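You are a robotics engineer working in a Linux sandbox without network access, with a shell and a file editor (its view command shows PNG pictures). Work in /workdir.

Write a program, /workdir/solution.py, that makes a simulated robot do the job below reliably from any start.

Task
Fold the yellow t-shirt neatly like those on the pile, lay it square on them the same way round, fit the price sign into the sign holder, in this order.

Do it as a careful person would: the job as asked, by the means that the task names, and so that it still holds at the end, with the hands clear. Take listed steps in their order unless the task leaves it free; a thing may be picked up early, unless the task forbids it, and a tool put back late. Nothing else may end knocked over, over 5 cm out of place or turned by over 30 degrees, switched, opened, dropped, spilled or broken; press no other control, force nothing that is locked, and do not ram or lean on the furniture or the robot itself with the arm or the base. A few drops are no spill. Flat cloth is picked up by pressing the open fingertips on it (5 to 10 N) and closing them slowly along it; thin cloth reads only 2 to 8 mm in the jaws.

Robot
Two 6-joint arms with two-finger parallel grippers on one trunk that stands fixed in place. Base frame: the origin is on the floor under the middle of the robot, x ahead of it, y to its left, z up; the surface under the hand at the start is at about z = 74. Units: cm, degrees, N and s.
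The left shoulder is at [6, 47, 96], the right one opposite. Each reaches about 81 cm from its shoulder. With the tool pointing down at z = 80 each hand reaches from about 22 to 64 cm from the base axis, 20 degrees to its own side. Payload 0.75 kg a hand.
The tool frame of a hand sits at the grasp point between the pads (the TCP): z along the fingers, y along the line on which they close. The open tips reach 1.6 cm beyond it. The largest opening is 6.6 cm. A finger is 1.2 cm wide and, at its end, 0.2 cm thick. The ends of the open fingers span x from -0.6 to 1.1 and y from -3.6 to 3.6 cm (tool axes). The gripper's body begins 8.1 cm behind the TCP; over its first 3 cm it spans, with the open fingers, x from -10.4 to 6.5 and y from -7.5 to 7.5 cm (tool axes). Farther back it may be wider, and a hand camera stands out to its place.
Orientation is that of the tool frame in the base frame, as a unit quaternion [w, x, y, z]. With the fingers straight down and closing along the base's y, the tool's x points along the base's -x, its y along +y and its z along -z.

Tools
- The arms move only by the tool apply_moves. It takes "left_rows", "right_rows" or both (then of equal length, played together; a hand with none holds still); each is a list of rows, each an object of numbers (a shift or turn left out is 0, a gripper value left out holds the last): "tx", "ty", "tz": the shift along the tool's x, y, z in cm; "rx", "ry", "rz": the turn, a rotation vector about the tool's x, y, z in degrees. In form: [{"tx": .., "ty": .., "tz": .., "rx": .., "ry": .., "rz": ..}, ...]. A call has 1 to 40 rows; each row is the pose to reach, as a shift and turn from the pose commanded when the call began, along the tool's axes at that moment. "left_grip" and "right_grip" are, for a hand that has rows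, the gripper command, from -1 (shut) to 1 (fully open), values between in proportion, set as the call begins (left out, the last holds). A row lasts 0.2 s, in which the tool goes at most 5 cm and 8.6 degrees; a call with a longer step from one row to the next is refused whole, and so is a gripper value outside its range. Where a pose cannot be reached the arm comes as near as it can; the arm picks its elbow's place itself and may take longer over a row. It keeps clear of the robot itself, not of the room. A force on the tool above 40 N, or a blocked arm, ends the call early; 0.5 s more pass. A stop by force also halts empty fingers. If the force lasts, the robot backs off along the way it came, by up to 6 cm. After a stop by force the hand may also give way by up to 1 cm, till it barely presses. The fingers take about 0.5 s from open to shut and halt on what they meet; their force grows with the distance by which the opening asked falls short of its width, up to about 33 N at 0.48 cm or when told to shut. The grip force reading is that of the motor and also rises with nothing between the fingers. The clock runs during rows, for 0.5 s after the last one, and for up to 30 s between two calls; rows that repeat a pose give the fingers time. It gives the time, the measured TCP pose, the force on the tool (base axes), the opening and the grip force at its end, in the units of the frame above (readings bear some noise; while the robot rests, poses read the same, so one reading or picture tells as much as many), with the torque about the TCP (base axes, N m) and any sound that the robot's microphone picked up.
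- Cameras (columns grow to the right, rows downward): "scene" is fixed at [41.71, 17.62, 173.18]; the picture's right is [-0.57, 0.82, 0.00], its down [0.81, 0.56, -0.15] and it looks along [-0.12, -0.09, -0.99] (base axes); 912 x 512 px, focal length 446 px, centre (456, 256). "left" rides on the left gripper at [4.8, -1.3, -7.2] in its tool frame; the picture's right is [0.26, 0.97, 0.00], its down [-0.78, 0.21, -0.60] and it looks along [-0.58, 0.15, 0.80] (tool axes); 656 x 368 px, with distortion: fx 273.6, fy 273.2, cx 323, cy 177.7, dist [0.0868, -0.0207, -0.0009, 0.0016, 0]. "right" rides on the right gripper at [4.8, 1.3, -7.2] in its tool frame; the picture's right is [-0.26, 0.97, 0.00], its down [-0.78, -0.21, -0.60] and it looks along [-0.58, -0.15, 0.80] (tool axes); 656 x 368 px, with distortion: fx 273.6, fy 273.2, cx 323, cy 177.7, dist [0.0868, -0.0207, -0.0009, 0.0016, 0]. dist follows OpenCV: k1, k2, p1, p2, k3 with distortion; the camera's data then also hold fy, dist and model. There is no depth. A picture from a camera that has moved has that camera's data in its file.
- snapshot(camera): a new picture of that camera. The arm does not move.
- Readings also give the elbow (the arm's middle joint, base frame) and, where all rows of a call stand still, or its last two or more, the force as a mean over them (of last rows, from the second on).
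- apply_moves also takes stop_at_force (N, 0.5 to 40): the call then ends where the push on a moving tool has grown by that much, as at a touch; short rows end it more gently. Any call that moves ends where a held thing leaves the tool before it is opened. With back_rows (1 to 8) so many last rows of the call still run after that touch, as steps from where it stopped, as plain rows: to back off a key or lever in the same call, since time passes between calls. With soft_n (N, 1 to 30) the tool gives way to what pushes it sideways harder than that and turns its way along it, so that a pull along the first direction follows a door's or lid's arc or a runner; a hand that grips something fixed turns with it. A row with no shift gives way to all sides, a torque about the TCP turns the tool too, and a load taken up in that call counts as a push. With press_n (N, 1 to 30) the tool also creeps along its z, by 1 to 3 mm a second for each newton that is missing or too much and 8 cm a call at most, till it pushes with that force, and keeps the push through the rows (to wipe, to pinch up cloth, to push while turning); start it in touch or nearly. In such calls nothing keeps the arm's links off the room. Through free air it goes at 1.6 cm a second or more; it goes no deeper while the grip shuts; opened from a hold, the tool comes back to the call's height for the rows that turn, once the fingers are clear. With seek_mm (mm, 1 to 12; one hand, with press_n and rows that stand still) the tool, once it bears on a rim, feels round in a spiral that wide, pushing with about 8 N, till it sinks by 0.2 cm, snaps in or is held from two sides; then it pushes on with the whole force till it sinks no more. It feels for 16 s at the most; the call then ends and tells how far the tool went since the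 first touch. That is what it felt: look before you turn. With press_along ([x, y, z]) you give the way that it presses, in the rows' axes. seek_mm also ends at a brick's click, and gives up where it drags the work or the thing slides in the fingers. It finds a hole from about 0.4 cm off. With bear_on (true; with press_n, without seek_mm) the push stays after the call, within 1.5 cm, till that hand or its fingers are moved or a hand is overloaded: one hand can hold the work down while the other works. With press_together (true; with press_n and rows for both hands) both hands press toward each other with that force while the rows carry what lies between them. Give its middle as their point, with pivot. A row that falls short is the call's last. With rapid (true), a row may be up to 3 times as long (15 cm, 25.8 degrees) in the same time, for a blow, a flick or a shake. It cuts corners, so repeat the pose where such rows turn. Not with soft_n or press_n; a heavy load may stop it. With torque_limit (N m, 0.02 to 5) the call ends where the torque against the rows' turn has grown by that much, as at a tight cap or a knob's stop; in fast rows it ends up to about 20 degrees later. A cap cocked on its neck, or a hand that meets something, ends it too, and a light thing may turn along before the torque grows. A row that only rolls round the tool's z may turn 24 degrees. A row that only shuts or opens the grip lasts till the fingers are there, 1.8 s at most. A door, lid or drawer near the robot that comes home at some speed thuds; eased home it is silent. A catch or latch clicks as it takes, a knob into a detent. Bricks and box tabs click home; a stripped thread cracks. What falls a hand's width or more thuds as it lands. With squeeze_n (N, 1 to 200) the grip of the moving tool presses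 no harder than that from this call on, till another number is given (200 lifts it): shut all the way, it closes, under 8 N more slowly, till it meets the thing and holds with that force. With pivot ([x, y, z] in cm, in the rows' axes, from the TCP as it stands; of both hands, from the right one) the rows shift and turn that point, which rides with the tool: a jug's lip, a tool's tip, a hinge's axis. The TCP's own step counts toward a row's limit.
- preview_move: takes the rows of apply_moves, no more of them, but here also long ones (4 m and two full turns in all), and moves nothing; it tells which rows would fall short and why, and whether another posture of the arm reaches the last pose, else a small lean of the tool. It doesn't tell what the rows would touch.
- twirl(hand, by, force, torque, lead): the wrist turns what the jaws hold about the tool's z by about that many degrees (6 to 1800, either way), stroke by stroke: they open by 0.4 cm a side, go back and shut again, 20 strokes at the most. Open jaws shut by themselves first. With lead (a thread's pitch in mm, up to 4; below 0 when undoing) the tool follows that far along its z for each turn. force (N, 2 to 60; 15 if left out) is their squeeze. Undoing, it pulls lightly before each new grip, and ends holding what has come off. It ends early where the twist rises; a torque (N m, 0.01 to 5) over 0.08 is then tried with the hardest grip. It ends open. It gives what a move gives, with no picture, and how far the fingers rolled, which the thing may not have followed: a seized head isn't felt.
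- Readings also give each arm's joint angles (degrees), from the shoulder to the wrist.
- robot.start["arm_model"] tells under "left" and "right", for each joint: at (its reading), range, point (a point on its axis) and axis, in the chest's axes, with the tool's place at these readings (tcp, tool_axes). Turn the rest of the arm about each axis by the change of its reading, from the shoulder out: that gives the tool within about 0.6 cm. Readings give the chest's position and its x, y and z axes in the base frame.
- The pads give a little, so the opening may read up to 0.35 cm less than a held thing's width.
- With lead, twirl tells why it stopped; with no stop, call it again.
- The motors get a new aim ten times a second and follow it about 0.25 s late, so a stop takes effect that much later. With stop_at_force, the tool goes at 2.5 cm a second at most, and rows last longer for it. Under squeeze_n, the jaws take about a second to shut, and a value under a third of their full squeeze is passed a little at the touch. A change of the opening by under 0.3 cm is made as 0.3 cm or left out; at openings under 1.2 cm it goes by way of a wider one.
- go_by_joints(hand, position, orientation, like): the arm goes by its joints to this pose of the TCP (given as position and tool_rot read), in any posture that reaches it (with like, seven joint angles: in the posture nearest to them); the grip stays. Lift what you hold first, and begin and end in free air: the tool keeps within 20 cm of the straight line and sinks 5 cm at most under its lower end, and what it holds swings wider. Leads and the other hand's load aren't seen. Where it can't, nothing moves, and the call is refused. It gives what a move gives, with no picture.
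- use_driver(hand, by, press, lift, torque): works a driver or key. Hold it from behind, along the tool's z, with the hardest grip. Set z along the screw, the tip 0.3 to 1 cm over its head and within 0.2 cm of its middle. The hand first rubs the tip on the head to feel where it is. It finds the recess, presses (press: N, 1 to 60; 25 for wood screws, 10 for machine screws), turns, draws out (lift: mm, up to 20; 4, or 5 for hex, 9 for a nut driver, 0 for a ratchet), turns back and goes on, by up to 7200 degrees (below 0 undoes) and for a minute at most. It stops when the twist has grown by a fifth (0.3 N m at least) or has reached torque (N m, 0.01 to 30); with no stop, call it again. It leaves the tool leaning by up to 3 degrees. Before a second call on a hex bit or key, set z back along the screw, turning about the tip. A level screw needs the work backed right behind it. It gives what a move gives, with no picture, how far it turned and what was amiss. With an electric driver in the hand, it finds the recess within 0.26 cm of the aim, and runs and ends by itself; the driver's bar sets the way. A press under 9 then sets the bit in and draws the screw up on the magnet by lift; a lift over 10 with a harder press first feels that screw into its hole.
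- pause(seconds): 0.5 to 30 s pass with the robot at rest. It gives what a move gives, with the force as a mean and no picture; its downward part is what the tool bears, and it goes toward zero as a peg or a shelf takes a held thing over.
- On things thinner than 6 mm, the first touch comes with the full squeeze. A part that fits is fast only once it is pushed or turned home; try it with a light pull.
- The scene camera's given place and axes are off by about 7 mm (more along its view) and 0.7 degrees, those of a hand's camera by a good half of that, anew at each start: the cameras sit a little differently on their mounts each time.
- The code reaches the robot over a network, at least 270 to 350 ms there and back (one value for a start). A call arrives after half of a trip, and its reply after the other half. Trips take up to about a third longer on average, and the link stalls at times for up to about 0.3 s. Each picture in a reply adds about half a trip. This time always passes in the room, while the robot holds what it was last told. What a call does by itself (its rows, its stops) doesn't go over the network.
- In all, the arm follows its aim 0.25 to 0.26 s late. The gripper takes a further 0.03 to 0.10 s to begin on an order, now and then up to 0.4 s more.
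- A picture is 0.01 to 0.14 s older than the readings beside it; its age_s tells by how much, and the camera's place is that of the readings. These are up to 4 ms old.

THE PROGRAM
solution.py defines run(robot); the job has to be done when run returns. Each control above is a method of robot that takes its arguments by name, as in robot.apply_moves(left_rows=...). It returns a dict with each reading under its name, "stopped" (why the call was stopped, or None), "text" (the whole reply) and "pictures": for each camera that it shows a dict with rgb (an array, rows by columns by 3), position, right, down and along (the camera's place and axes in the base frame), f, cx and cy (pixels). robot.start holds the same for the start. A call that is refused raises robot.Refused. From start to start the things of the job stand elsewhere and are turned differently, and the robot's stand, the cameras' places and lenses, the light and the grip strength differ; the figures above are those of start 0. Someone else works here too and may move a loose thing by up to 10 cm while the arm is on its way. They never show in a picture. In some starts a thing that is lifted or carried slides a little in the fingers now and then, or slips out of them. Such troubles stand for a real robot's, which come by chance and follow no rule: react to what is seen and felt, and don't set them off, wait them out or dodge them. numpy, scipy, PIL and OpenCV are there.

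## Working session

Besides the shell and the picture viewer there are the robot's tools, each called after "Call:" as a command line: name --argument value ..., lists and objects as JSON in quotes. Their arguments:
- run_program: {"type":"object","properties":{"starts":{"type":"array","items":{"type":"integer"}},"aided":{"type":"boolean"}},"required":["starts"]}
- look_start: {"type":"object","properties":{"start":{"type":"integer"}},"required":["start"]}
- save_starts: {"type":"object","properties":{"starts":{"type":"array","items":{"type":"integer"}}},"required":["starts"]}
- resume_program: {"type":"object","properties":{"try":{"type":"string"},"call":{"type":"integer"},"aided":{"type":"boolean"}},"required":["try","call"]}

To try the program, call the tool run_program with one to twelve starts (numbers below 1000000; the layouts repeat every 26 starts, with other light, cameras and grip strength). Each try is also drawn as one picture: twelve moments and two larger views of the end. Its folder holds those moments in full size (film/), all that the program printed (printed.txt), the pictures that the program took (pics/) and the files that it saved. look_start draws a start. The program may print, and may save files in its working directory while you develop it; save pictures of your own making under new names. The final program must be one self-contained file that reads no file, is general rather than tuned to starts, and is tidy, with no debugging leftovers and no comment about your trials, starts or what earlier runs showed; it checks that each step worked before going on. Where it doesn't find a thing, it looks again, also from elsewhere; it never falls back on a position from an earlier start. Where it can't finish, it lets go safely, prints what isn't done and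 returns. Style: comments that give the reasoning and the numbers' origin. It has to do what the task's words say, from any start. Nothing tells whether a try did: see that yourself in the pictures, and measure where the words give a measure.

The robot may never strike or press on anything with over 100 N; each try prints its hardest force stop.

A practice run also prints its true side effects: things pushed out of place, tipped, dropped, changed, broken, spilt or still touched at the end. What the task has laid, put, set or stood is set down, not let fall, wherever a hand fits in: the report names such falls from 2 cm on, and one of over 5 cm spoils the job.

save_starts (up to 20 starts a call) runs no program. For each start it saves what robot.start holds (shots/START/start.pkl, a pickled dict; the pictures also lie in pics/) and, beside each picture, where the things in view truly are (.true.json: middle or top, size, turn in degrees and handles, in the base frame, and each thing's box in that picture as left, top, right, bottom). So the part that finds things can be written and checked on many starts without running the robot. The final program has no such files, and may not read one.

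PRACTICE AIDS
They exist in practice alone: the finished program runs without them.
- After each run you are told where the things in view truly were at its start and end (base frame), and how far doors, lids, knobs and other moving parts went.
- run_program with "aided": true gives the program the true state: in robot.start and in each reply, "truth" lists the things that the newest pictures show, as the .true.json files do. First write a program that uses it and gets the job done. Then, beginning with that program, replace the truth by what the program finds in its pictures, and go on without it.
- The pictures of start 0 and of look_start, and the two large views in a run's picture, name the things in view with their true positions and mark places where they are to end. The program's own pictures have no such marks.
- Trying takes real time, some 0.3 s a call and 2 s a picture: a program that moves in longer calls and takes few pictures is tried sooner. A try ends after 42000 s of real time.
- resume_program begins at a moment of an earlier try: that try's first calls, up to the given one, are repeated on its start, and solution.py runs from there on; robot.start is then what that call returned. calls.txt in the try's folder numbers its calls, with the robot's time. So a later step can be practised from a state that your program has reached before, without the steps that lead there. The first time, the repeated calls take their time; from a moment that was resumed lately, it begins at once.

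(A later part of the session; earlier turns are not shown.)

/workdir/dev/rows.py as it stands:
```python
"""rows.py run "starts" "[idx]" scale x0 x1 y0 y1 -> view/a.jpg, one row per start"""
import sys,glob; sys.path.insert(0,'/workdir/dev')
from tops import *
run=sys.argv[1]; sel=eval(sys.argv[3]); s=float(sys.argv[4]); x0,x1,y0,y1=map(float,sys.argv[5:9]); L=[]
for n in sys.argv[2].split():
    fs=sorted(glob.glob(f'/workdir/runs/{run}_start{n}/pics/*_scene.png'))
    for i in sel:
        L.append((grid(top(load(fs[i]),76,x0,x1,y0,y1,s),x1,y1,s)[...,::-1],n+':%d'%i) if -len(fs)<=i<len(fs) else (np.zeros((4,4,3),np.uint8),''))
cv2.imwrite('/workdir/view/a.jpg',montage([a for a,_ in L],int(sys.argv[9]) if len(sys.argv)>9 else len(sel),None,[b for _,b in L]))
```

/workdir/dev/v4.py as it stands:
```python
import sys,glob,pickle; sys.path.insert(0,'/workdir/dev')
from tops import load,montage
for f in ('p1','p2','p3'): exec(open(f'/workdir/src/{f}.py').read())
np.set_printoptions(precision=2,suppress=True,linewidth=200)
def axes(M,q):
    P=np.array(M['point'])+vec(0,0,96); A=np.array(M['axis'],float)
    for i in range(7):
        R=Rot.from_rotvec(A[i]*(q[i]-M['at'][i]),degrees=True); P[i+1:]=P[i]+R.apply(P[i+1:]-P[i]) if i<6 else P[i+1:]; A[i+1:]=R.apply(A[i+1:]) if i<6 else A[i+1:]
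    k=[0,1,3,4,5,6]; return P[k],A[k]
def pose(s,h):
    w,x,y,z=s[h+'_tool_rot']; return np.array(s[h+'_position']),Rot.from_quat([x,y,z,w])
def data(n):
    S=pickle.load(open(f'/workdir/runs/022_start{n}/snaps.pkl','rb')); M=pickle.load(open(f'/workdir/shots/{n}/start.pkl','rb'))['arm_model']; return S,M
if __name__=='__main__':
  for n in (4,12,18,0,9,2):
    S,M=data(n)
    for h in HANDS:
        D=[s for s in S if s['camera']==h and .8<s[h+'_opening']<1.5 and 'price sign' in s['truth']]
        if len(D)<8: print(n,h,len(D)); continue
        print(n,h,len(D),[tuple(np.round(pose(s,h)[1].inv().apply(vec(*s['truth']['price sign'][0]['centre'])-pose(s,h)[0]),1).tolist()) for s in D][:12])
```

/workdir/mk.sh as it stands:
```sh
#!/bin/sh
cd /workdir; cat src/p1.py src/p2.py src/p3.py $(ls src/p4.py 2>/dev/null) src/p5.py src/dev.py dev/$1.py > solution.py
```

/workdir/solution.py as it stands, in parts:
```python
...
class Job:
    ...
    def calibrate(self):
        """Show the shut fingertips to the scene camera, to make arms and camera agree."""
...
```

```bash
cd /workdir; for n in 3 4 19 20 23 41; do echo == $n; grep -E "sight|CAL|FOUND|PILE|DRAG|REFINE|^true|^foot|REACH|stopped|reach" runs/023_start$n/log.txt | sed 's/np.float64//g' | cut -c1-220 | awk '/sight/{s=s" "$2 ($NF=="None"?":-":":"$(NF-3)$(NF-2)$(NF-1)); next} s{print s; s=""} {print}'; grep -A1 -E "drag_pile" runs/023_start$n/log.txt | grep snap | cut -c1-150; done; grep -E "insert|pick" -A1 runs/023_start4/log.txt | cut -c1-170 | tail -28
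```

```text
== 3
 left:[-0.670.490. right:[-0.60.240. left:[-0.830.770. right:[-0.40.290. left:- right:[-0.42-1.120. left:[-1.060.360. right:[-0.250.540.
CAL 7 [ 0.2  -0.13 -0.27] [-0.34 -0.2  -0.23] [-0.26  0.82 -0.07  0.15] [-0.11  0.42  0.02 -0.12]
FOUND (39.1 -14.0 h90.0) (35.8 -24.2 h112.8) (55.8 -16.1 h18.3) true [ 38.5 -14.   74.6] [35.1, -24.3, 76.5]
DRAG right [(0.0), (0.0), (78.2)] [ 55.75 -16.06  78.2 ] [53.75 -8.06 78.2 ] 40.54 7.5
PILE want (53.8 -8.1 h8.3) got (53.8 -8.7 h9.4)
DRAG right [(0.0), (0.0), (78.2)] [53.83 -8.72 78.2 ] [ 55.75 -16.06  78.2 ] 30.84 7.5
PILE want (55.8 -16.1 h18.3) got (55.2 -15.6 h17.9)
REFINE (39.1 -14.0 h90.0) (38.4 -14.7 h88.1) 1.0 0.659697
REFINE (35.8 -24.2 h111.6) (35.2 -25.0 h111.9) 1.0 0.72220856
true [ 38.5 -14.   74.6] [35.1, -24.3, 76.5] 113.0
foot [-0.02 -0.02  4.31]
[67 main t=113.7 w=126] r [ 38.4 -14.8  78.9] e[ 0.  0. -0.] F[1 1 1] o2.99 g0.2 q[ 94   0  52 -44] ["right hand out of reach, approached as far as the arm can: row 1 (row 1: the arm can't take that pose from this postur
  snap 23 right ([35.1, -24.3, 76.5], -67.0, 0) ([53.5, -8.9], 9.0) ([53.5, -8.1], 7.0)
  snap 33 right ([35.1, -24.3, 76.5], -67.0, 0) ([54.9, -15.7], 17.0) ([54.7, -15.1], 15.0)
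== 4
 left:[-0.770.220. right:0.89-1.610. left:[-0.840.20. right:0.48-1.280. left:[-1.26-0.690. right:3.14-2.620. left:[-1.3-0.60. right:2.75-3.090.
CAL 8 [ 0.35  0.12 -0.69] [ 0.01 -0.06 -0.43] [-0.46  1.72 -0.06  0.21] [-2.21  7.07 -0.03 -0.24]
FOUND (38.6 6.5 h90.2) (39.7 -7.3 h106.5) (65.7 12.1 h3.5) true [38.5  6.  74.6] [39.5, -7.9, 76.5]
DRAG left [(0.0), (0.0), (78.2)] [65.7 12.1 78.2] [57.7 12.1 78.2] -26.16 30.0
PILE want (57.7 12.1 h-8.5) got (58.0 12.1 h-8.6)
DRAG left [(0.0), (0.0), (78.2)] [58.04 12.12 78.2 ] [65.7 12.1 78.2] -38.15 30.0
PILE want (65.7 12.1 h3.5) got (65.2 12.1 h3.0)
REFINE (38.6 6.5 h90.2) (38.3 5.3 h89.7) 0.77 0.5068518
REFINE (39.7 -7.3 h106.2) (39.4 -8.6 h104.9) 1.0 0.5857259
true [38.5  6.  74.6] [39.5, -7.9, 76.5] 106.0
foot [ 0.99 -0.06  4.01]
  snap 23 left ([39.5, -7.9, 76.5], -74.0, 0) ([58.2, 11.5], -8.0) ([58.1, 11.3], -11.0)
  snap 33 left ([39.5, -7.9, 76.5], -74.0, 0) ([65.5, 11.5], 3.0) ([65.4, 12.0], 0.0)
== 19
 left:[-0.192.160. right:[-1.052.030. left:[-0.192.590. right:[-1.161.590. left:[-0.251.740. right:[-1.642.180. left:[-0.151.650. right:[-1.462.640.
CAL 8 [ 0.34 -0.47 -0.56] [-0.57  0.1  -0.1 ] [-0.2   0.88  0.13  0.34] [ 0.84 -2.56 -0.22 -0.22]
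FOUND (38.1 -13.8 h88.0) (34.5 -15.4 h115.4) (57.0 -15.8 h7.6) true [ 38.5 -14.   74.6] [34.6, -15.6, 76.5]
DRAG right [(0.0), (0.0), (78.2)] [ 57.   -15.76  78.2 ] [54.   -5.76 78.2 ] 36.08 12.5
PILE want (54.0 -5.8 h7.6) got (54.5 -6.7 h4.4)
DRAG right [(0.0), (0.0), (78.2)] [54.53 -6.67 78.2 ] [ 57.   -15.76  78.2 ] 34.03 12.5
PILE want (57.0 -15.8 h7.6) got (56.2 -15.1 h7.6)
REFINE (38.1 -13.8 h88.0) (38.6 -13.7 h88.6) 1.0 0.5896923
REFINE (34.4 -15.4 h114.6) (34.7 -15.2 h111.8) 1.0 0.62035966
true [ 38.5 -14.   74.6] [34.6, -15.6, 76.5] 114.0
foot [-0.01 -0.03  4.28]
  snap 23 right ([54.9, -6.9], 4.0) ([55.0, -6.5], 1.0)
  snap 33 right ([34.6, -15.6, 76.5], -66.0, 0) ([56.6, -15.4], 7.0) ([56.6, -14.7], 4.0)
== 20
 left:0.59-1.620. right:0.78-1.450. left:0.6-0.950. right:0.58-1.350. left:[-0.08-1.760. right:0.78-0.640. left:0.18-2.220. right:1.06-0.80.
CAL 8 [-0.15  0.34 -0.87] [0.17 0.87 0.24] [-0.91  2.96  0.12  0.02] [ 0.16 -0.46 -0.08 -0.1 ]
FOUND (33.6 -8.8 h89.9) (40.9 -16.7 h88.0) (65.0 -1.9 h16.8) true [33.5 -9.  74.6] [40.7, -16.9, 76.5]
DRAG right [(-4.0), (-4.0), (78.2)] [62.29 -6.92 78.2 ] [53.31 -6.25 78.2 ] 44.09 30.0
PILE want (57.0 -1.9 h4.8) got (57.5 -2.3 h5.3)
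DRAG right [(-4.0), (-4.0), (78.2)] [53.9  -6.68 78.2 ] [62.29 -6.92 78.2 ] 32.04 30.0
PILE want (65.0 -1.9 h16.8) got (64.0 -1.9 h18.5)
REFINE (33.6 -8.8 h89.9) (33.9 -9.0 h89.6) 1.0 0.633662
REFINE (40.9 -16.6 h88.7) (41.1 -17.0 h85.3) 1.0 0.6572034
true [33.5 -9.  74.6] [40.7, -16.9, 76.5] 86.0
foot [-0.07 -0.03  4.  ]
  snap 23 right ([40.7, -16.9, 76.5], -94.0, 0) ([57.3, -2.7], 5.0) ([57.4, -2.1], 2.0)
  snap 33 right ([40.7, -16.9, 76.5], -94.0, 0) ([63.8, -2.2], 18.0) ([63.5, -1.7], 16.0)
== 23
 left:0.4-0.070. right:0.88-1.10. left:0.14-0.370. right:1.02-0.690. left:[-0.08-0.330. right:1.07-0.860. left:0.4-0.430. right:0.94-1.110.
CAL 8 [-0.16  0.25 -0.72] [0.07 0.11 0.1 ] [-0.1   0.4  -0.14  0.08] [-0.38  0.76  0.18 -0.14]
FOUND (44.0 -9.2 h90.6) (47.2 -19.1 h115.0) (66.0 -10.1 h8.4) true [43.5 -9.  74.6] [46.4, -18.3, 76.5]
DRAG right [(-4.0), (-4.0), (78.2)] [ 62.66 -14.61  78.2 ] [59.66 -4.61 78.2 ] 34.03 27.5
PILE want (63.0 -0.1 h8.4) got (63.7 -2.3 h-6.0)
DRAG right [(-4.0), (-2.0), (78.2)] [59.49 -3.9  78.2 ] [ 62.37 -12.63  78.2 ] 27.95 27.5
PILE want (66.0 -10.1 h8.4) got (65.7 -9.4 h7.1)
REFINE (44.0 -9.2 h90.6) (43.8 -9.4 h88.8) 1.0 0.41344786
REFINE (47.2 -19.0 h114.4) (46.8 -19.3 h111.7) 1.0 0.6348554
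true [43.5 -9.  74.6] [46.4, -18.3, 76.5] 112.0
foot [ 0.03 -0.08  4.15]
  snap 23 right ([46.4, -18.3, 76.5], -68.0, 0) ([63.5, -2.4], -7.0) ([63.3, -2.7], -10.0)
  snap 33 right ([46.4, -18.3, 76.5], -68.0, 0) ([65.5, -9.4], 6.0) ([65.5, -8.8], 3.0)
== 41
 left:- right:[-0.31-1.530. left:[-0.20.390. right:0.3-1.020. left:[0.71.070. right:0.-1.380. left:- right:[-0.28-1.610. left:[0.51.050. right:[-0.27-2.140.
CAL 8 [ 0.05 -0.07  0.03] [-0.09 -0.47  0.37] [ 0.94 -3.02  0.08  0.06] [-0.88  2.88 -0.09 -0.05]
FOUND (38.9 0.5 h90.0) (52.1 -11.6 h124.7) (68.0 7.5 h-22.3) true [38.5  1.  74.6] [52.0, -11.2, 76.5]
DRAG left [(-4.0), (2.0), (78.2)] [65.01 10.91 78.2 ] [57.78 11.45 78.2 ] -26.96 30.0
PILE want (60.0 7.5 h-34.3) got (60.7 7.7 h-32.3)
DRAG left [(-4.0), (2.0), (78.2)] [58.37 11.54 78.2 ] [65.01 10.91 78.2 ] -37.75 30.0
PILE want (68.0 7.5 h-22.3) got (64.9 7.5 h-40.8)
REFINE (38.9 0.5 h90.0) (38.8 1.3 h88.2) 1.0 0.42656186
REFINE (52.0 -11.4 h124.4) (52.1 -10.7 h117.9) 1.0 0.607189
true [38.5  1.  74.6] [52.0, -11.2, 76.5] 122.0
foot [ 0.05 -0.12  4.36]
  snap 24 left ([52.0, -11.2, 76.5], -58.0, 0) ([60.8, 7.9], -33.0) ([60.7, 8.8], -35.0)
  snap 34 left ([52.0, -11.2, 76.5], -58.0, 0) ([65.1, 7.7], -42.0) ([64.9, 8.4], -44.0)
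[47 pick_sign t=77.4 w=82] r [39.2 -8.8 80.9] e[-0.  -0.2 -0.2] F[1 1 0] o3.98 g0.2 q[ 84   9  53 -70] 
[48 pick_sign t=78.6 w=83] r [39.  -8.8 80.8] e[-0.2 -0.3 -0.5] F[-2 -2  2] o3.98 g0.1 q[ 85   9  53 -70] 
[49 pick_sign t=80.0 w=84] r [39.  -8.7 78. ] e[-0.1 -0.2 -0.3] F[ 1 -1  1] o3.98 g0.0 q[ 85  10  50 -71] 
[50 pick_sign t=81.3 w=85] r [39.  -8.7 77.8] e[-0.2 -0.3 -0.5] F[ 0 -1  1] o3.98 g0.0 q[ 85  10  50 -71] 
[51 pick_sign t=82.5 w=86] r [39.  -8.7 77.8] e[-0.3 -0.4 -0.7] F[-3 -3  0] o3.98 g0.0 q[ 85  10  50 -71] 
[52 pick_sign t=83.7 w=87] r [39.  -8.7 77.8] e[-0.3 -0.4 -0.7] F[-1  0  0] o1.09 g30.6 q[ 84  10  50 -71] 
foot [ 0.99 -0.06  4.01]
--
[54 insert_sign t=85.4 w=89] r [38.7 -9.2 80.3] e[-0.7 -0.8 -2.6] F[-1  0 -3] o1.09 g30.8 q[ 84   9  55 -69] 
[55 insert_sign t=87.3 w=92] r [37.5  4.9 80.1] e[-0.3 -0.6 -1. ] F[-3 -5  2] o1.09 g31.2 q[ 67   6  43 -43] 
[56 insert_sign t=88.6 w=93] r [37.8  5.5 80.9] e[-0.1 -0.5 -1. ] F[-3 -5  0] o1.09 g31.1 q[ 65   5  45 -42] 
[57 insert_sign t=89.8 w=94] r [37.8  5.5 81. ] e[-0.1 -0.5 -1.1] F[-3 -4  0] o1.09 g31.2 q[ 65   5  45 -42] 
  snap 58 right ([38.5, 6.2, 79.9], -90.0, 10) ([65.4, 12.0], 0.0) ([65.5, 11.5], 3.0)
[59 insert_sign t=92.7 w=98] r [37.8  5.8 79.8] e[ 0.  -0.2 -2.3] F[-4 -3  9] o1.09 g31.0 q[ 65   6  43 -42] 
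  snap 60 right ([38.6, 6.5, 78.7], -91.0, 10) ([65.4, 12.0], 0.0) ([65.5, 11.5], 3.0)
[61 insert_sign t=96.4 w=103] r [37.3  5.1 78.6] e[ 1.  -0.5 -1.2] F[4 1 5] o1.09 g30.3 q[ 69   5  39 -42] 
  snap 62 right ([38.2, 5.7, 77.7], -90.0, 18) ([65.4, 12.0], 0.0) ([65.5, 11.5], 3.0)
[63 insert_sign t=99.2 w=107] r [37.2  5.  78.6] e[ 0.6  0.1 -0. ] F[10  5  7] o1.09 g30.7 q[ 72   7  36 -44] 
  snap 64 right ([38.2, 5.5, 77.8], -89.0, 20) ([65.4, 12.0], 0.0) ([65.5, 11.5], 3.0)
[65 insert_sign t=102.4 w=111] r [38.2  5.2 78.4] e[ 0.2 -0.4 -0.1] F[ 3 -5  6] o1.09 g31.1 q[ 48   3  62 -38] 
  snap 66 right ([38.4, 5.8, 77.4], -91.0, 8) ([65.4, 12.0], 0.0) ([65.5, 11.5], 3.0)
[67 insert_sign t=104.7 w=114] r [38.2  5.2 78.4] e[-0.  0.  0.] F[ 2 -6 10] o1.09 g31.1 q[ 48   3  62 -38] 
FOOT Z 74.56
```

```bash
cd /workdir; for n in 4 3 41; do echo == $n; grep -A9 -E "FOOT Z" runs/023_start$n/log.txt | cut -c1-420 | grep -v park; done; grep drag_pile runs/023_start41/log.txt | cut -c1-150;  grep drag_pile runs/023_start23/log.txt | cut -c1-150 | head -7; for n in 3 19 20 23 41; do echo; grep -A1 insert_sign runs/023_start$n/log.txt | grep snap | cut -c1-50 | tr '\n' ' '; done; grep -B1 -A3 "^\[57\|^\[56" runs/023_start3/calls.txt | head -5; tail -8 runs/023_start3/calls.txt | cut -c1-300
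```

```text
== 4
FOOT Z 74.56
  snap 68 right ([38.4, 5.8, 77.4], -90.0, 8) ([65.4, 12.0], 0.0) ([65.5, 11.5], 3.0)
[69 main t=106.3 w=117] r [37.3  5.3 77.3] e[-0.9  0.2 -1.2] F[ 0 -5  3] o3.04 g1.3 q[ 48   3  62 -38] 
[70 main t=107.5 w=118] r [36.9  4.7 80.2] e[-1.5 -0.4 -4.2] F[ 0 -1 -2] o2.98 g0.0 q[ 46   3  69 -37] 
  snap 71 right ([38.0, 5.9, 77.1], -90.0, 16) ([65.4, 12.0], 0.0) ([65.5, 11.5], 3.0)
  snap 74 scene ('own', [[51.1, 40.1, 74.2], [57.9, 42.5, 74.2], [64.9, 32.3, 74.1], [52.8, 49.1, 74.1]], [67.1, 40.4, 74.5], 84.4)
== 3
FOOT Z 74.62
  snap 66 right ([38.3, -14.2, 77.1], -90.0, 2) ([54.7, -15.1], 15.0) ([54.9, -15.7], 17.0)
[67 main t=113.7 w=126] r [ 38.4 -14.8  78.9] e[ 0.  0. -0.] F[1 1 1] o2.99 g0.2 q[ 94   0  52 -44] ["right hand out of reach, approached as far as the arm can: row 1 (row 1: the arm can't take that pose from this posture; short by 0.0 cm and 3.0 degre"]
[68 main t=115.1 w=127] r [ 37.  -15.3  82.1] e[-1.4 -0.5 -2.8] F[ 1  2 -2] o2.99 g0.1 q[ 95   0  56 -43] 
  snap 69 right ([38.4, -14.1, 77.1], -90.0, 3) ([54.7, -15.1], 15.0) ([54.9, -15.7], 17.0)
  snap 72 scene ('own', [[53.6, 24.7, 74.2], [60.8, 24.7, 74.2], [63.8, 12.8, 74.1], [58.3, 32.6, 74.1]], [68.7, 19.6, 74.5], 84.4)
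== 41
FOOT Z 74.81
  snap 69 right ([38.5, 0.9, 77.1], -91.0, 1) ([65.1, 7.7], -42.0) ([64.9, 8.4], -44.0)
[70 main t=114.1 w=164] r [38.6  1.2 79.4] e[-0.   0.   0.3] F[-4 -5  1] o3.01 g0.1 q[ 39  -2  80 -33] 
[71 main t=115.4 w=165] r [38.4  0.4 81.6] e[-0.2 -0.8 -3.6] F[ 0  0 -2] o3.01 g0.0 q[ 36  -2  87 -33] 
  snap 72 right ([38.5, 0.9, 77.1], -91.0, 0) ([65.1, 7.7], -42.0) ([64.9, 8.4], -44.0)
  snap 75 scene ('own', [[45.1, 32.1, 74.2], [52.2, 30.9, 74.2], [52.6, 18.7, 74.1], [51.0, 39.1, 74.1]], [59.2, 24.5, 74.5], 84.4)
[18 drag_pile t=35.1 w=31] l [64.5 10.9 94.7] e[-0.3  0.2 -1.3] F[-7  5 -2] o0.0 g16.6 q[37 -3 56  0] 
[19 drag_pile t=37.0 w=32] l [64.  10.9 81.7] e[-0.1 -0.  -0.6] F[ 1 -1  2] o6.59 g0.0 q[40 -7 49  7] 
[20 drag_pile t=38.5 w=34] l [64.  10.9 79.8] e[-0.2  0.  -0.4] F[ 1 -1  1] o6.59 g0.1 q[42 -7 46  8] 
[21 drag_pile t=40.4 w=37] l [64.  10.9 79.5] e[-0.2  0.  -0.7] F[-7  4  5] o6.59 g0.0 q[42 -7 46  7] 
[22 drag_pile t=43.2 w=54] l [57.6 11.9 79.2] e[ 0.9  0.3 -0.2] F[ 9 -3  7] o6.59 g0.1 q[72  2 30 -9] 
[23 drag_pile t=44.5 w=63] l [56.2 12.2 83. ] e[-1.4  0.2 -3.2] F[-1  1 -2] o6.59 g0.0 q[71  1 39 -8] 
[28 drag_pile t=52.0 w=73] l [58.  11.8 95. ] e[-0.2  0.3 -1.1] F[-6  5 -2] o6.59 g0.0 q[37 -3 75  0] 
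[29 drag_pile t=53.9 w=74] l [57.2 11.6 81.9] e[-0.2 -0.1 -0.4] F[ 1 -1  1] o6.59 g0.1 q[70  0 35 -6] 
[30 drag_pile t=55.3 w=75] l [57.3 11.6 79.8] e[-0.2 -0.  -0.3] F[0 0 2] o6.59 g0.0 q[70  0 32 -7] 
[31 drag_pile t=57.2 w=85] l [57.4 11.6 79.4] e[-0.1  0.  -0.7] F[-2  1  4] o6.58 g0.0 q[71  1 32 -7] 
[32 drag_pile t=60.0 w=104] l [63.8 10.7 79.4] e[-0.3 -0.2 -0.1] F[-10   5   7] o6.58 g0.0 q[43 -5 45  5] 
[33 drag_pile t=61.3 w=106] l [63.4 11.5 82.3] e[-0.5  0.7 -4.1] F[-2  1 -1] o6.59 g0.1 q[40 -5 53  5] 
[17 drag_pile t=34.8 w=31] r [ 62.1 -14.6  94.9] e[-0.3 -0.3 -1.1] F[-7 -4 -1] o0.0 g26.2 q[39 -1 67  0] 
[18 drag_pile t=36.7 w=32] r [ 61.7 -14.7  81.7] e[-0.1 -0.  -0.6] F[2 1 0] o6.56 g0.0 q[58  2 43 -6] 
[19 drag_pile t=38.3 w=34] r [ 61.7 -14.7  79.8] e[-0.1 -0.1 -0.3] F[1 0 2] o6.6 g0.1 q[59  2 41 -7] 
[20 drag_pile t=40.2 w=37] r [ 61.8 -14.7  79.5] e[ 0.  -0.1 -0.6] F[-2 -1  5] o6.56 g0.0 q[59  3 40 -7] 
[21 drag_pile t=44.7 w=45] r [59.2 -5.4 79.4] e[ 0.4 -0.7 -0.2] F[-5 -8  8] o6.56 g0.0 q[42 -4 48  6] 
[22 drag_pile t=46.2 w=48] r [58.3 -5.2 82.2] e[-1.   0.3 -4.2] F[ 0 -1 -2] o6.56 g0.1 q[36 -4 58  6] 
[27 drag_pile t=54.1 w=56] r [59.  -3.9 94.8] e[-0.2 -0.4 -1.2] F[-6 -6 -1] o6.56 g0.1 q[37 -1 58  0] 

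  snap 56 right ([38.8, -14.0, 79.7], -91.0, 12) (   snap 58 right ([39.0, -13.8, 78.8], -91.0, 12) (   snap 60 right ([38.1, -14.2, 77.9], -91.0, 13) (   snap 62 right ([38.1, -14.3, 77.7], -90.0, 13) (   snap 64 right ([38.3, -14.2, 77.3], -91.0, 2) ([ 
  snap 56 right ([39.0, -14.0, 79.3], -91.0, 11) (   snap 58 right ([39.4, -13.4, 78.8], -91.0, 8) ([   snap 60 right ([38.1, -14.0, 77.9], -90.0, 7) ([   snap 62 right ([38.2, -14.3, 77.4], -90.0, 8) ([   snap 64 right ([38.5, -14.1, 77.1], -91.0, 2) ([ 
  snap 57 right ([33.6, -9.0, 79.1], -91.0, 7) ([6   snap 59 right ([34.1, -8.3, 78.8], -91.0, 9) ([6   snap 61 right ([33.2, -9.1, 78.1], -91.0, 9) ([6   snap 63 right ([33.2, -9.3, 77.5], -91.0, 10) ([   snap 65 right ([33.5, -9.1, 77.2], -91.0, 1) ([6 
  snap 58 right ([43.6, -8.3, 79.9], -90.0, 8) ([6   snap 60 right ([44.0, -7.9, 78.7], -91.0, 8) ([6   snap 62 right ([43.2, -8.7, 78.1], -90.0, 13) ([   snap 64 right ([43.1, -8.9, 78.0], -89.0, 14) ([   snap 66 right ([43.4, -9.1, 78.0], -91.0, 9) ([6 
  snap 59 right ([38.6, 1.2, 79.1], -91.0, 4) ([65   snap 61 right ([39.1, 1.7, 78.8], -91.0, 6) ([65   snap 63 right ([38.2, 0.8, 77.4], -90.0, 8) ([65   snap 65 right ([38.2, 0.8, 77.2], -90.0, 7) ([65   snap 67 right ([38.5, 0.9, 77.1], -91.0, 1) ([65 65 111.1 s apply_moves
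66 111.6 s snapshot
67 113.7 s apply_moves
68 115.1 s apply_moves
69 115.4 s snapshot
70 117.1 s apply_moves
71 119.7 s go_by_joints
72 120.0 s snapshot
```

```bash
cd /workdir
ls runs | grep 016; ls runs/016_start24/pics | grep png; python3 dev/rows.py 016 "7 11 16 22 24" "[1,2,4,-1]" 5.2 20 85 -28 56
```

```text
016_start10
016_start11
016_start16
016_start22
016_start24
016_start7
000_left.png
000_right.png
000_scene.png
009_scene.png
029_scene.png
042_scene.png
047_scene.png
061_scene.png
063_scene.png
069_scene.png
```

View /workdir/view/a.jpg

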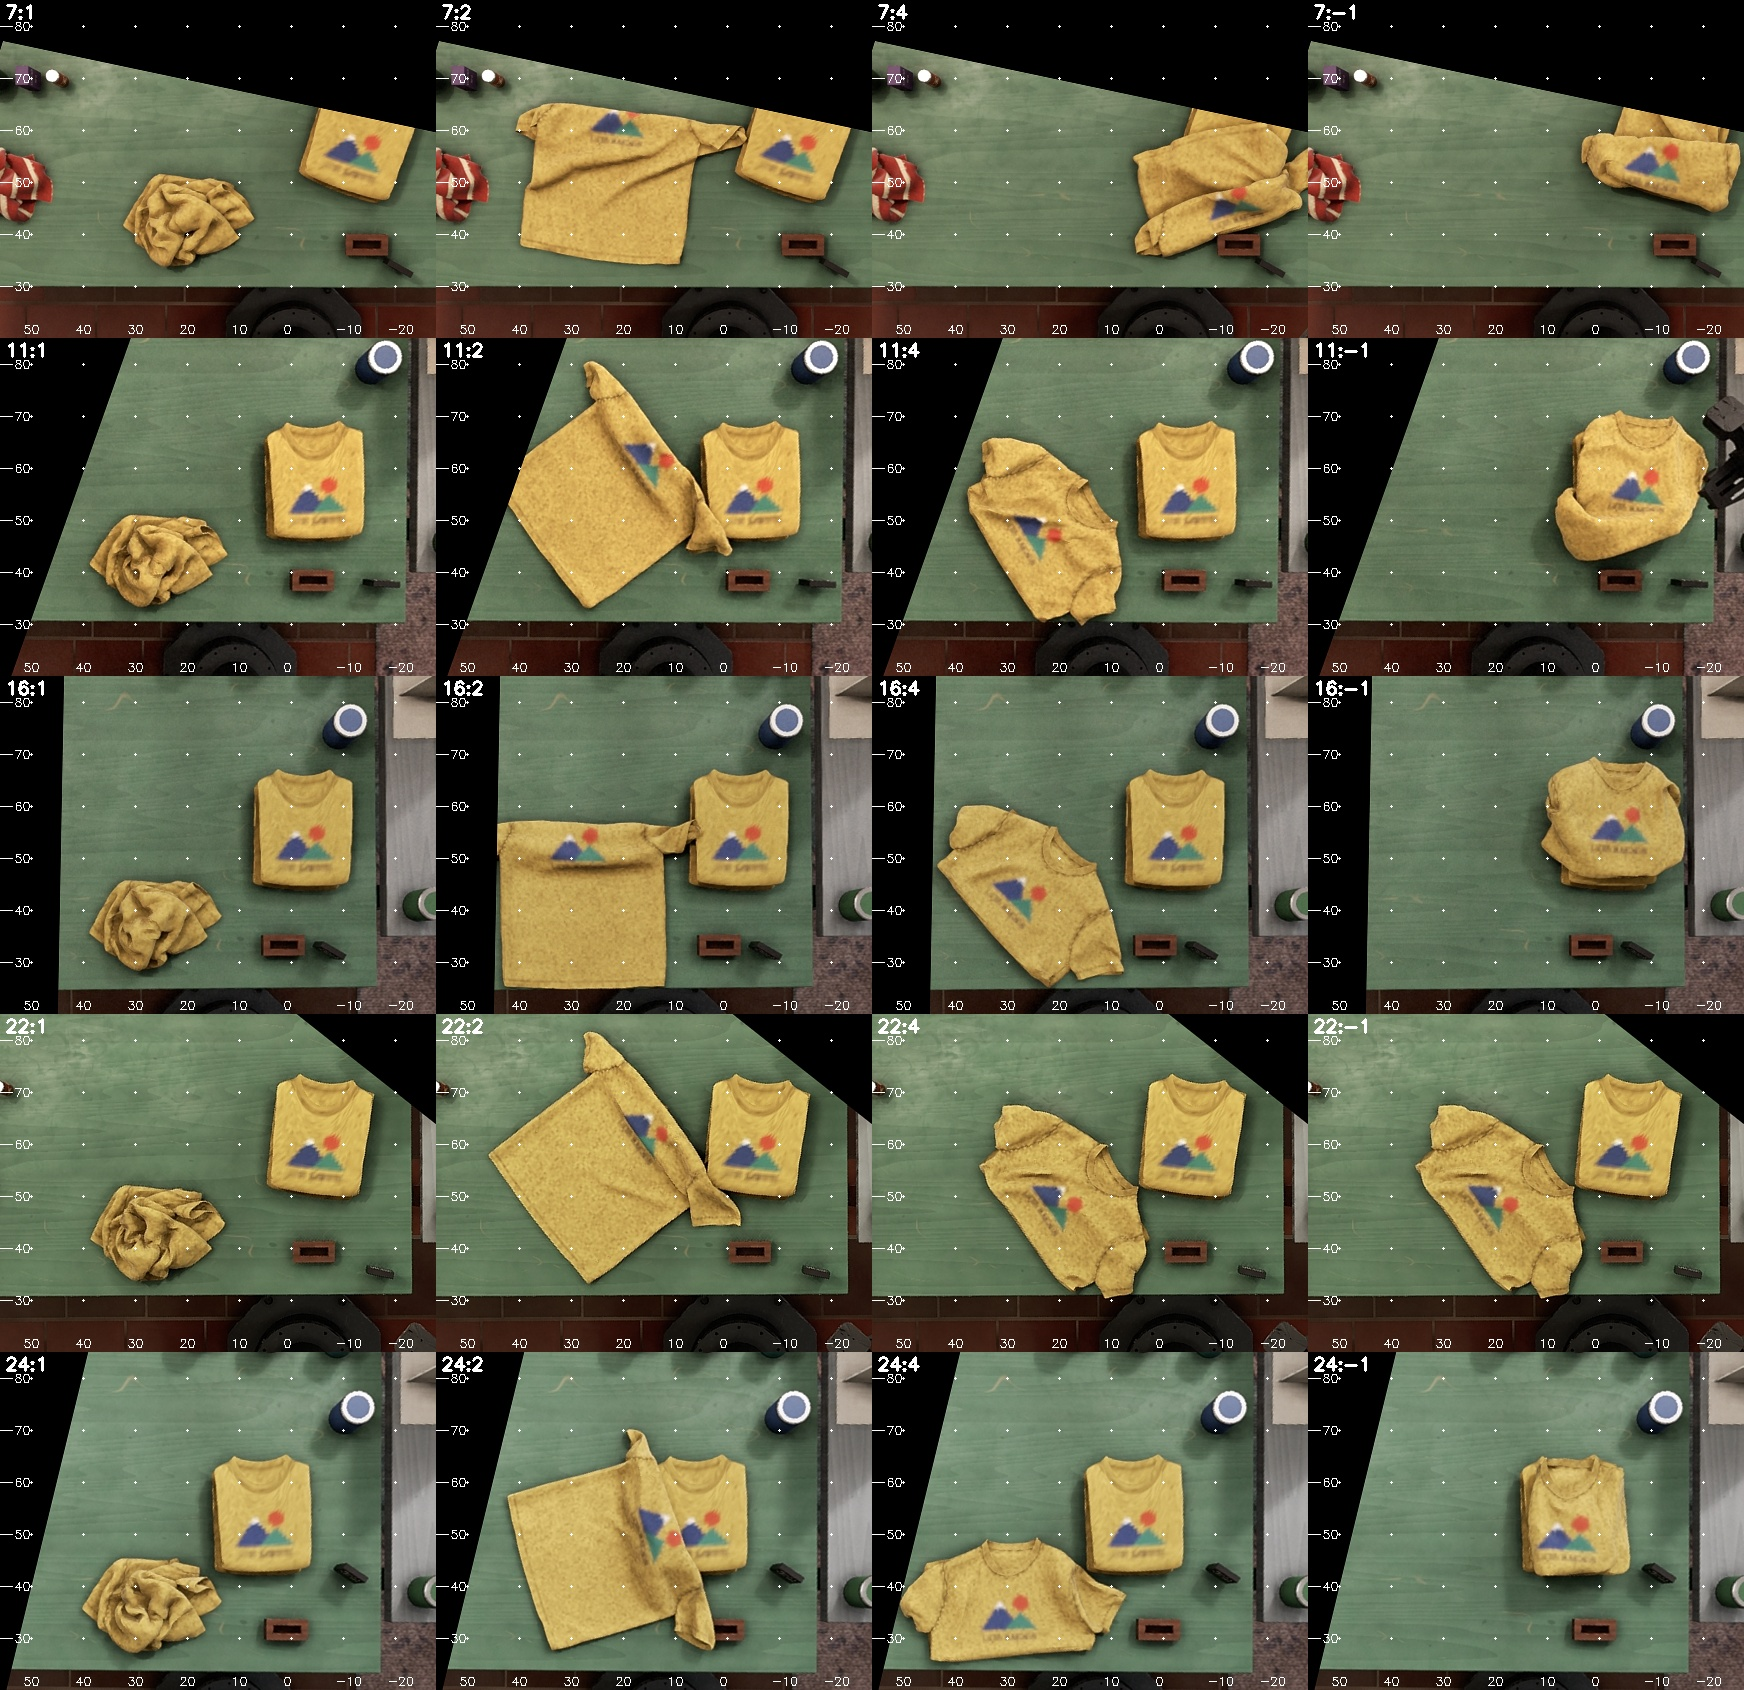

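```bash
cd /workdir; head -c 2500 dev/v11.py; echo; for n in 7 11 16 22 24 10; do echo == $n; grep -E "^(T|flat|hem|double|neck|left|right)|SHIRT|Exception" runs/016_start$n/log.txt | sed 's/array//g; s/np.float64//g' | cut -c1-190; done
```

```text
from v4 import *; from lay import things
L=[]
def show(p,T):
    v=View(p); s=[t for t in T if t['name']=='price sign'][0]; a=v.project(vec(*s['centre'])).astype(int); r=int(p['f']*.06)
    c=lambda im:cv2.resize(cv2.copyMakeBorder(im,r,r,r,r,0)[max(a[1],0):max(a[1],0)+2*r,max(a[0],0):max(a[0],0)+2*r],(150,150),interpolation=cv2.INTER_CUBIC)
    g=lambda m:(np.clip(m,0,1)*255).astype(np.uint8)
    L.extend([c(p['rgb'][...,::-1].copy()),c(np.dstack([g(v.maps['sign'])]*3)),c(np.dstack([g(-v.maps['light'])]*3))])
for n in (4,12,18,0,9,2):
    S,M=data(n); S=[s for s in S if s['camera']=='scene']; fs=sorted(glob.glob(f'/workdir/runs/022_start{n}/pics/*_scene.png'))[1:]
    for i in (0,-1): show(load(fs[i]),sum(S[i]['truth'].values(),[]))
for n in (5,6,10,16,21,24,25,38): show(load(f'/workdir/shots/{n}/pics/000_scene.png'),things(n))
cv2.imwrite('/workdir/view/a.jpg',montage(L,12))

== 7
right 1 -2.600099675533002
   SHIRT [[53.1, 17.6, 74.2], [59.8, 20.1, 74.2], [66.9, 10.1, 74.1], [54.6, 26.6, 74.1]] neck [69.1, 18.2, 74.5] open 0.19 top 84.4
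T [41.5 10. ] 5.6508209637131275
   SHIRT [[35.7, 24.8, 74.2], [41.7, 21.0, 74.1], [43.3, 8.9, 74.1], [43.1, 30.3, 74.1]] neck [50.3, 14.8, 74.4] open 0.22 top 80.9
flat [30.7 20.   0. ] 0 2.4316259585458724
   SHIRT [[38.6, 40.4, 74.2], [34.8, 9.6, 74.9], [58.5, -2.5, 75.7], [60.2, 38.9, 75.2]] neck [53.0, 20.4, 74.2] open 0.65 top 77.3
hem 31.03353025358217 -7.033416459694943
double [ 42.93034983 -11.92866242   0.        ] 25 1.6233564223362684
   SHIRT [[55.0, 7.6, 80.0], [62.6, -15.9, 81.4], [68.3, -23.8, 92.6], [57.5, 12.3, 99.8]] neck [64.6, -6.5, 96.0] open 0.17 top 102.6
   SHIRT [[55.3, 6.4, 75.0], [57.8, -19.4, 78.3], [56.5, -29.0, 74.1], [37.6, 3.3, 75.7]] neck [45.7, -15.3, 76.0] open 0.41 top 81.0
neck 1.1675113725408885 -4.2517693017128435 hem [([19. , 11.4]), ([ 10.4, -13.1]), ([  5.2, -21.2]), ([ 1.7, 16. ])]
   SHIRT [[67.1, -8.7, 108.6], [66.1, -6.8, 95.1], [53.9, -15.0, 88.0], [55.0, -1.8, 113.6]] neck [55.1, -8.4, 107.8] open 0.13 top 121.6
   SHIRT [[61.3, -24.6, 88.8], [62.0, -18.1, 80.2], [51.0, -20.9, 78.3], [51.9, -17.6, 94.9]] neck [51.0, -23.7, 89.4] open 0.14 top 103.2
   SHIRT [[65.6, -11.9, 78.4], [62.3, -17.9, 78.3], [51.0, -20.9, 78.2], [56.3, 1.6, 74.4]] neck [53.0, -13.3, 80.5] open 0.32 top 83.1
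== 11
right -1 -2.410099740362412
   SHIRT [[45.1, 30.4, 74.2], [51.6, 33.5, 74.2], [59.6, 24.1, 74.1], [45.8, 39.5, 74.1]] neck [61.0, 32.4, 74.5] open 0.19 top 84.4
T [40.  14.5] 2.5290871534589288
   SHIRT [[34.9, 29.7, 74.2], [40.3, 25.9, 74.1], [43.2, 13.7, 74.1], [42.2, 36.7, 74.1]] neck [50.0, 20.0, 74.4] open 0.23 top 80.7
flat [41.17603373 35.04972873  0.        ] -50 2.0437197442929023
   SHIRT [[57.6, 45.3, 74.2], [32.9, 27.2, 74.7], [44.5, -0.3, 77.2], [79.7, 26.2, 75.9]] neck [60.0, 13.7, 74.2] open 0.72 top 79.2
hem 30.621887596946078 -53.76628016183838
double [43.11811401 29.83426086  0.        ] -55 1.5
   SHIRT [[68.6, 21.6, 78.3], [42.6, 7.2, 78.2], [39.0, 2.1, 83.0], [72.1, 20.8, 85.2]] neck [56.6, 11.9, 75.4] open 0.16 top 98.3
   SHIRT [[64.1, 24.7, 74.8], [38.1, 9.4, 74.5], [33.0, 12.1, 74.1], [63.9, 32.9, 74.9]] neck [53.3, 12.7, 74.2] open 0.5 top 77.2
neck 19.84983058901673 -1.141906558057984 hem [([16.2, 14.6]), ([ 13.8, -15.5]), ([  8.7, -18.1]), ([ 9.4, 19.1])]
   SHIRT [[50.1, -5.2, 82.9], [55.5, -11.6, 95.7], [56.7, -4.7, 104.5], [55.5, -5.5, 85.1]] neck [66.6, -6.4, 102.1] open 0.13 top 118.5
   SHIRT [[48.9, -2.4, 78.4], [51.3, 0.4, 79.4], [60.6, 3.4, 90.0], [55.4, -1.0, 78.7]] neck [68.0, 4.8, 94.6] open 0.17 top 102.6
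   SHIRT [[48.9, -2.4, 78.3], [50.2, -0.1, 78.3], [59.7, -14.1, 75.0], [55.5, -0.9, 78.7]] neck [69.0, -7.8, 78.3] open 0.41 top 82.7
== 16
right -1 -2.8869931431878655
   SHIRT [[49.6, 30.0, 74.2], [55.8, 33.7, 74.2], [64.6, 25.2, 74.1], [49.5, 39.1, 74.1]] neck [65.2, 33.5, 74.5] open 0.19 top 84.4
T [35.5 15. ] 2.5142035836292367
   SHIRT [[30.5, 29.5, 74.2], [36.5, 26.3, 74.1], [38.9, 14.0, 74.1], [37.3, 36.0, 74.1]] neck [45.4, 20.2, 74.4] open 0.22 top 81.2
flat [25.2 26.   0. ] 0 1.6644956207231143
   SHIRT [[26.4, 42.6, 74.2], [25.6, 11.7, 74.9], [54.6, 5.5, 78.6], [55.6, 48.9, 76.1]] neck [50.2, 27.1, 74.2] open 0.73 top 79.8
hem 30.91035425225664 -1.483054577475065
double [37.62421332 31.47792477  0.        ] -50 1.5
   SHIRT [[63.4, 26.9, 80.4], [40.3, 6.6, 78.7], [37.5, 1.2, 81.5], [67.4, 27.4, 88.8]] neck [55.8, 16.3, 76.8] open 0.14 top 100.2
   SHIRT [[60.4, 28.4, 74.4], [34.8, 9.0, 74.1], [29.2, 7.2, 75.1], [59.1, 38.7, 75.6]] neck [52.3, 16.8, 74.2] open 0.53 top 77.3
neck 20.101349524336786 1.9112488850082368 hem [([16.4, 15.6]), ([ 14.8, -16.5]), ([ 12.6, -22. ]), ([ 7.7, 21.2])]
   SHIRT [[61.9, -12.1, 97.1], [60.8, -9.9, 110.2], [56.5, -11.5, 107.8], [65.1, -3.4, 87.6]] neck [66.5, -9.7, 111.9] open 0.14 top 119.4
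   SHIRT [[62.1, 1.6, 81.8], [62.4, 7.6, 90.0], [59.7, 5.1, 85.5], [63.7, 4.0, 78.4]] neck [68.3, 8.1, 93.2] open 0.17 top 99.8
   SHIRT [[61.5, 2.9, 80.2], [58.2, -7.2, 78.5], [57.2, -6.2, 78.3], [63.6, 5.7, 78.5]] neck [67.6, -4.1, 78.4] open 0.34 top 82.3
== 22
right -1 -0.8507616373428846
   SHIRT [[54.2, 35.8, 74.2], [61.3, 35.0, 74.2], [63.1, 22.8, 74.1], [59.7, 43.2, 74.1]] neck [68.7, 29.1, 74.5] open 0.19 top 84.4
T [40.  14.5] 2.5290871534589288
   SHIRT [[34.3, 30.0, 74.2], [39.8, 26.1, 74.1], [43.4, 14.0, 74.1], [42.4, 36.5, 74.1]] neck [49.8, 20.8, 74.4] open 0.23 top 80.6
flat [41.04522728 33.75376259  0.        ] -45 1.9525547216847947
   SHIRT [[57.5, 45.9, 74.2], [32.5, 27.0, 75.0], [44.7, -1.6, 74.4], [79.7, 25.8, 75.7]] neck [61.2, 12.8, 74.2] open 0.77 top 79.1
hem 31.340229737511496 -52.91071945877443
double [43.11811401 26.33426086  0.        ] -55 1.5
   SHIRT [[68.6, 18.1, 78.1], [43.6, 0.3, 77.6], [39.5, 0.4, 84.5], [72.9, 16.9, 85.3]] neck [55.2, 8.4, 75.8] open 0.15 top 98.0
   SHIRT [[64.8, 23.8, 76.0], [40.7, 2.9, 74.2], [33.4, 9.3, 74.7], [64.9, 29.6, 74.9]] neck [54.2, 9.1, 74.3] open 0.5 top 77.1
neck 20.166988634756493 -0.3141168661539667 hem [([14.2, 16.8]), ([ 17.5, -14.9]), ([  8.1, -17.2]), ([ 9.5, 20.2])]
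Traceback (most recent call last):
Exception: not holding
== 24
left -1 -1.8374097246043561
   SHIRT [[42.1, 37.0, 74.2], [49.2, 37.7, 74.2], [53.4, 26.1, 74.1], [46.0, 45.3, 74.1]] neck [57.7, 33.3, 74.5] open 0.19 top 84.4
T [35.5 15. ] 2.5142035836292367
   SHIRT [[30.7, 31.3, 74.2], [36.3, 26.8, 74.1], [38.4, 14.6, 74.1], [38.1, 37.8, 74.1]] neck [45.9, 21.3, 74.4] open 0.24 top 80.5
flat [39.10915831 37.31470374  0.        ] -65 2.0975277219788193
   SHIRT [[59.2, 42.6, 74.2], [29.1, 33.9, 74.9], [30.9, 3.7, 76.5], [71.6, 17.2, 74.9]] neck [48.3, 16.4, 74.2] open 0.69 top 80.4
hem 31.33209217399949 -73.87877367490219
double [29.68945159 29.26461069  0.        ] 5 1.4627907967664242
   SHIRT [[48.5, 44.8, 79.4], [52.8, 23.9, 81.9], [55.6, 12.5, 87.7], [52.7, 49.8, 87.8]] neck [54.2, 28.5, 78.8] open 0.13 top 101.5
   SHIRT [[45.4, 45.8, 74.2], [46.4, 21.4, 74.2], [40.1, 8.2, 74.3], [37.8, 50.0, 75.9]] neck [50.0, 29.3, 74.2] open 0.5 top 77.4
neck 20.148408066850084 -1.4716495410560877 hem [([17. , 15.4]), ([15.9, -9. ]), ([  8.4, -21.6]), ([ 9.8, 20.2])]
   SHIRT [[66.7, -1.7, 89.2], [62.3, 0.0, 112.6], [55.7, -3.7, 105.3], [58.3, 3.0, 82.4]] neck [65.5, 2.4, 107.1] open 0.12 top 116.4
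   SHIRT [[61.8, 2.8, 79.2], [59.4, 17.1, 94.3], [53.9, 13.9, 84.4], [55.1, 5.0, 78.9]] neck [63.7, 17.1, 87.7] open 0.21 top 97.1
   SHIRT [[62.2, 0.8, 78.3], [61.0, -0.6, 79.1], [54.6, 5.3, 80.9], [54.9, 5.0, 78.9]] neck [65.2, 6.9, 80.0] open 0.25 top 82.5
== 10
right -1 -2.2634046889586585
   SHIRT [[54.5, 29.6, 74.2], [61.2, 32.2, 74.2], [68.5, 22.3, 74.1], [55.9, 38.6, 74.1]] neck [70.5, 30.5, 74.5] open 0.19 top 84.4
T [40.  14.5] 2.5290871534589288
   SHIRT [[34.6, 30.1, 74.2], [40.4, 26.1, 74.1], [42.1, 13.9, 74.1], [42.0, 35.9, 74.1]] neck [49.7, 20.1, 74.4] open 0.23 top 80.4
flat [36.40128361 33.11173028  0.        ] -35 2.1094131381248475
   SHIRT [[54.0, 45.2, 74.2], [33.3, 24.7, 75.2], [49.7, -0.6, 78.4], [75.8, 30.5, 76.2]] neck [58.6, 18.5, 74.2] open 0.65 top 80.3
hem 29.133142638582612 -45.27813266729636
Traceback (most recent call last):
Exception: not holding
```

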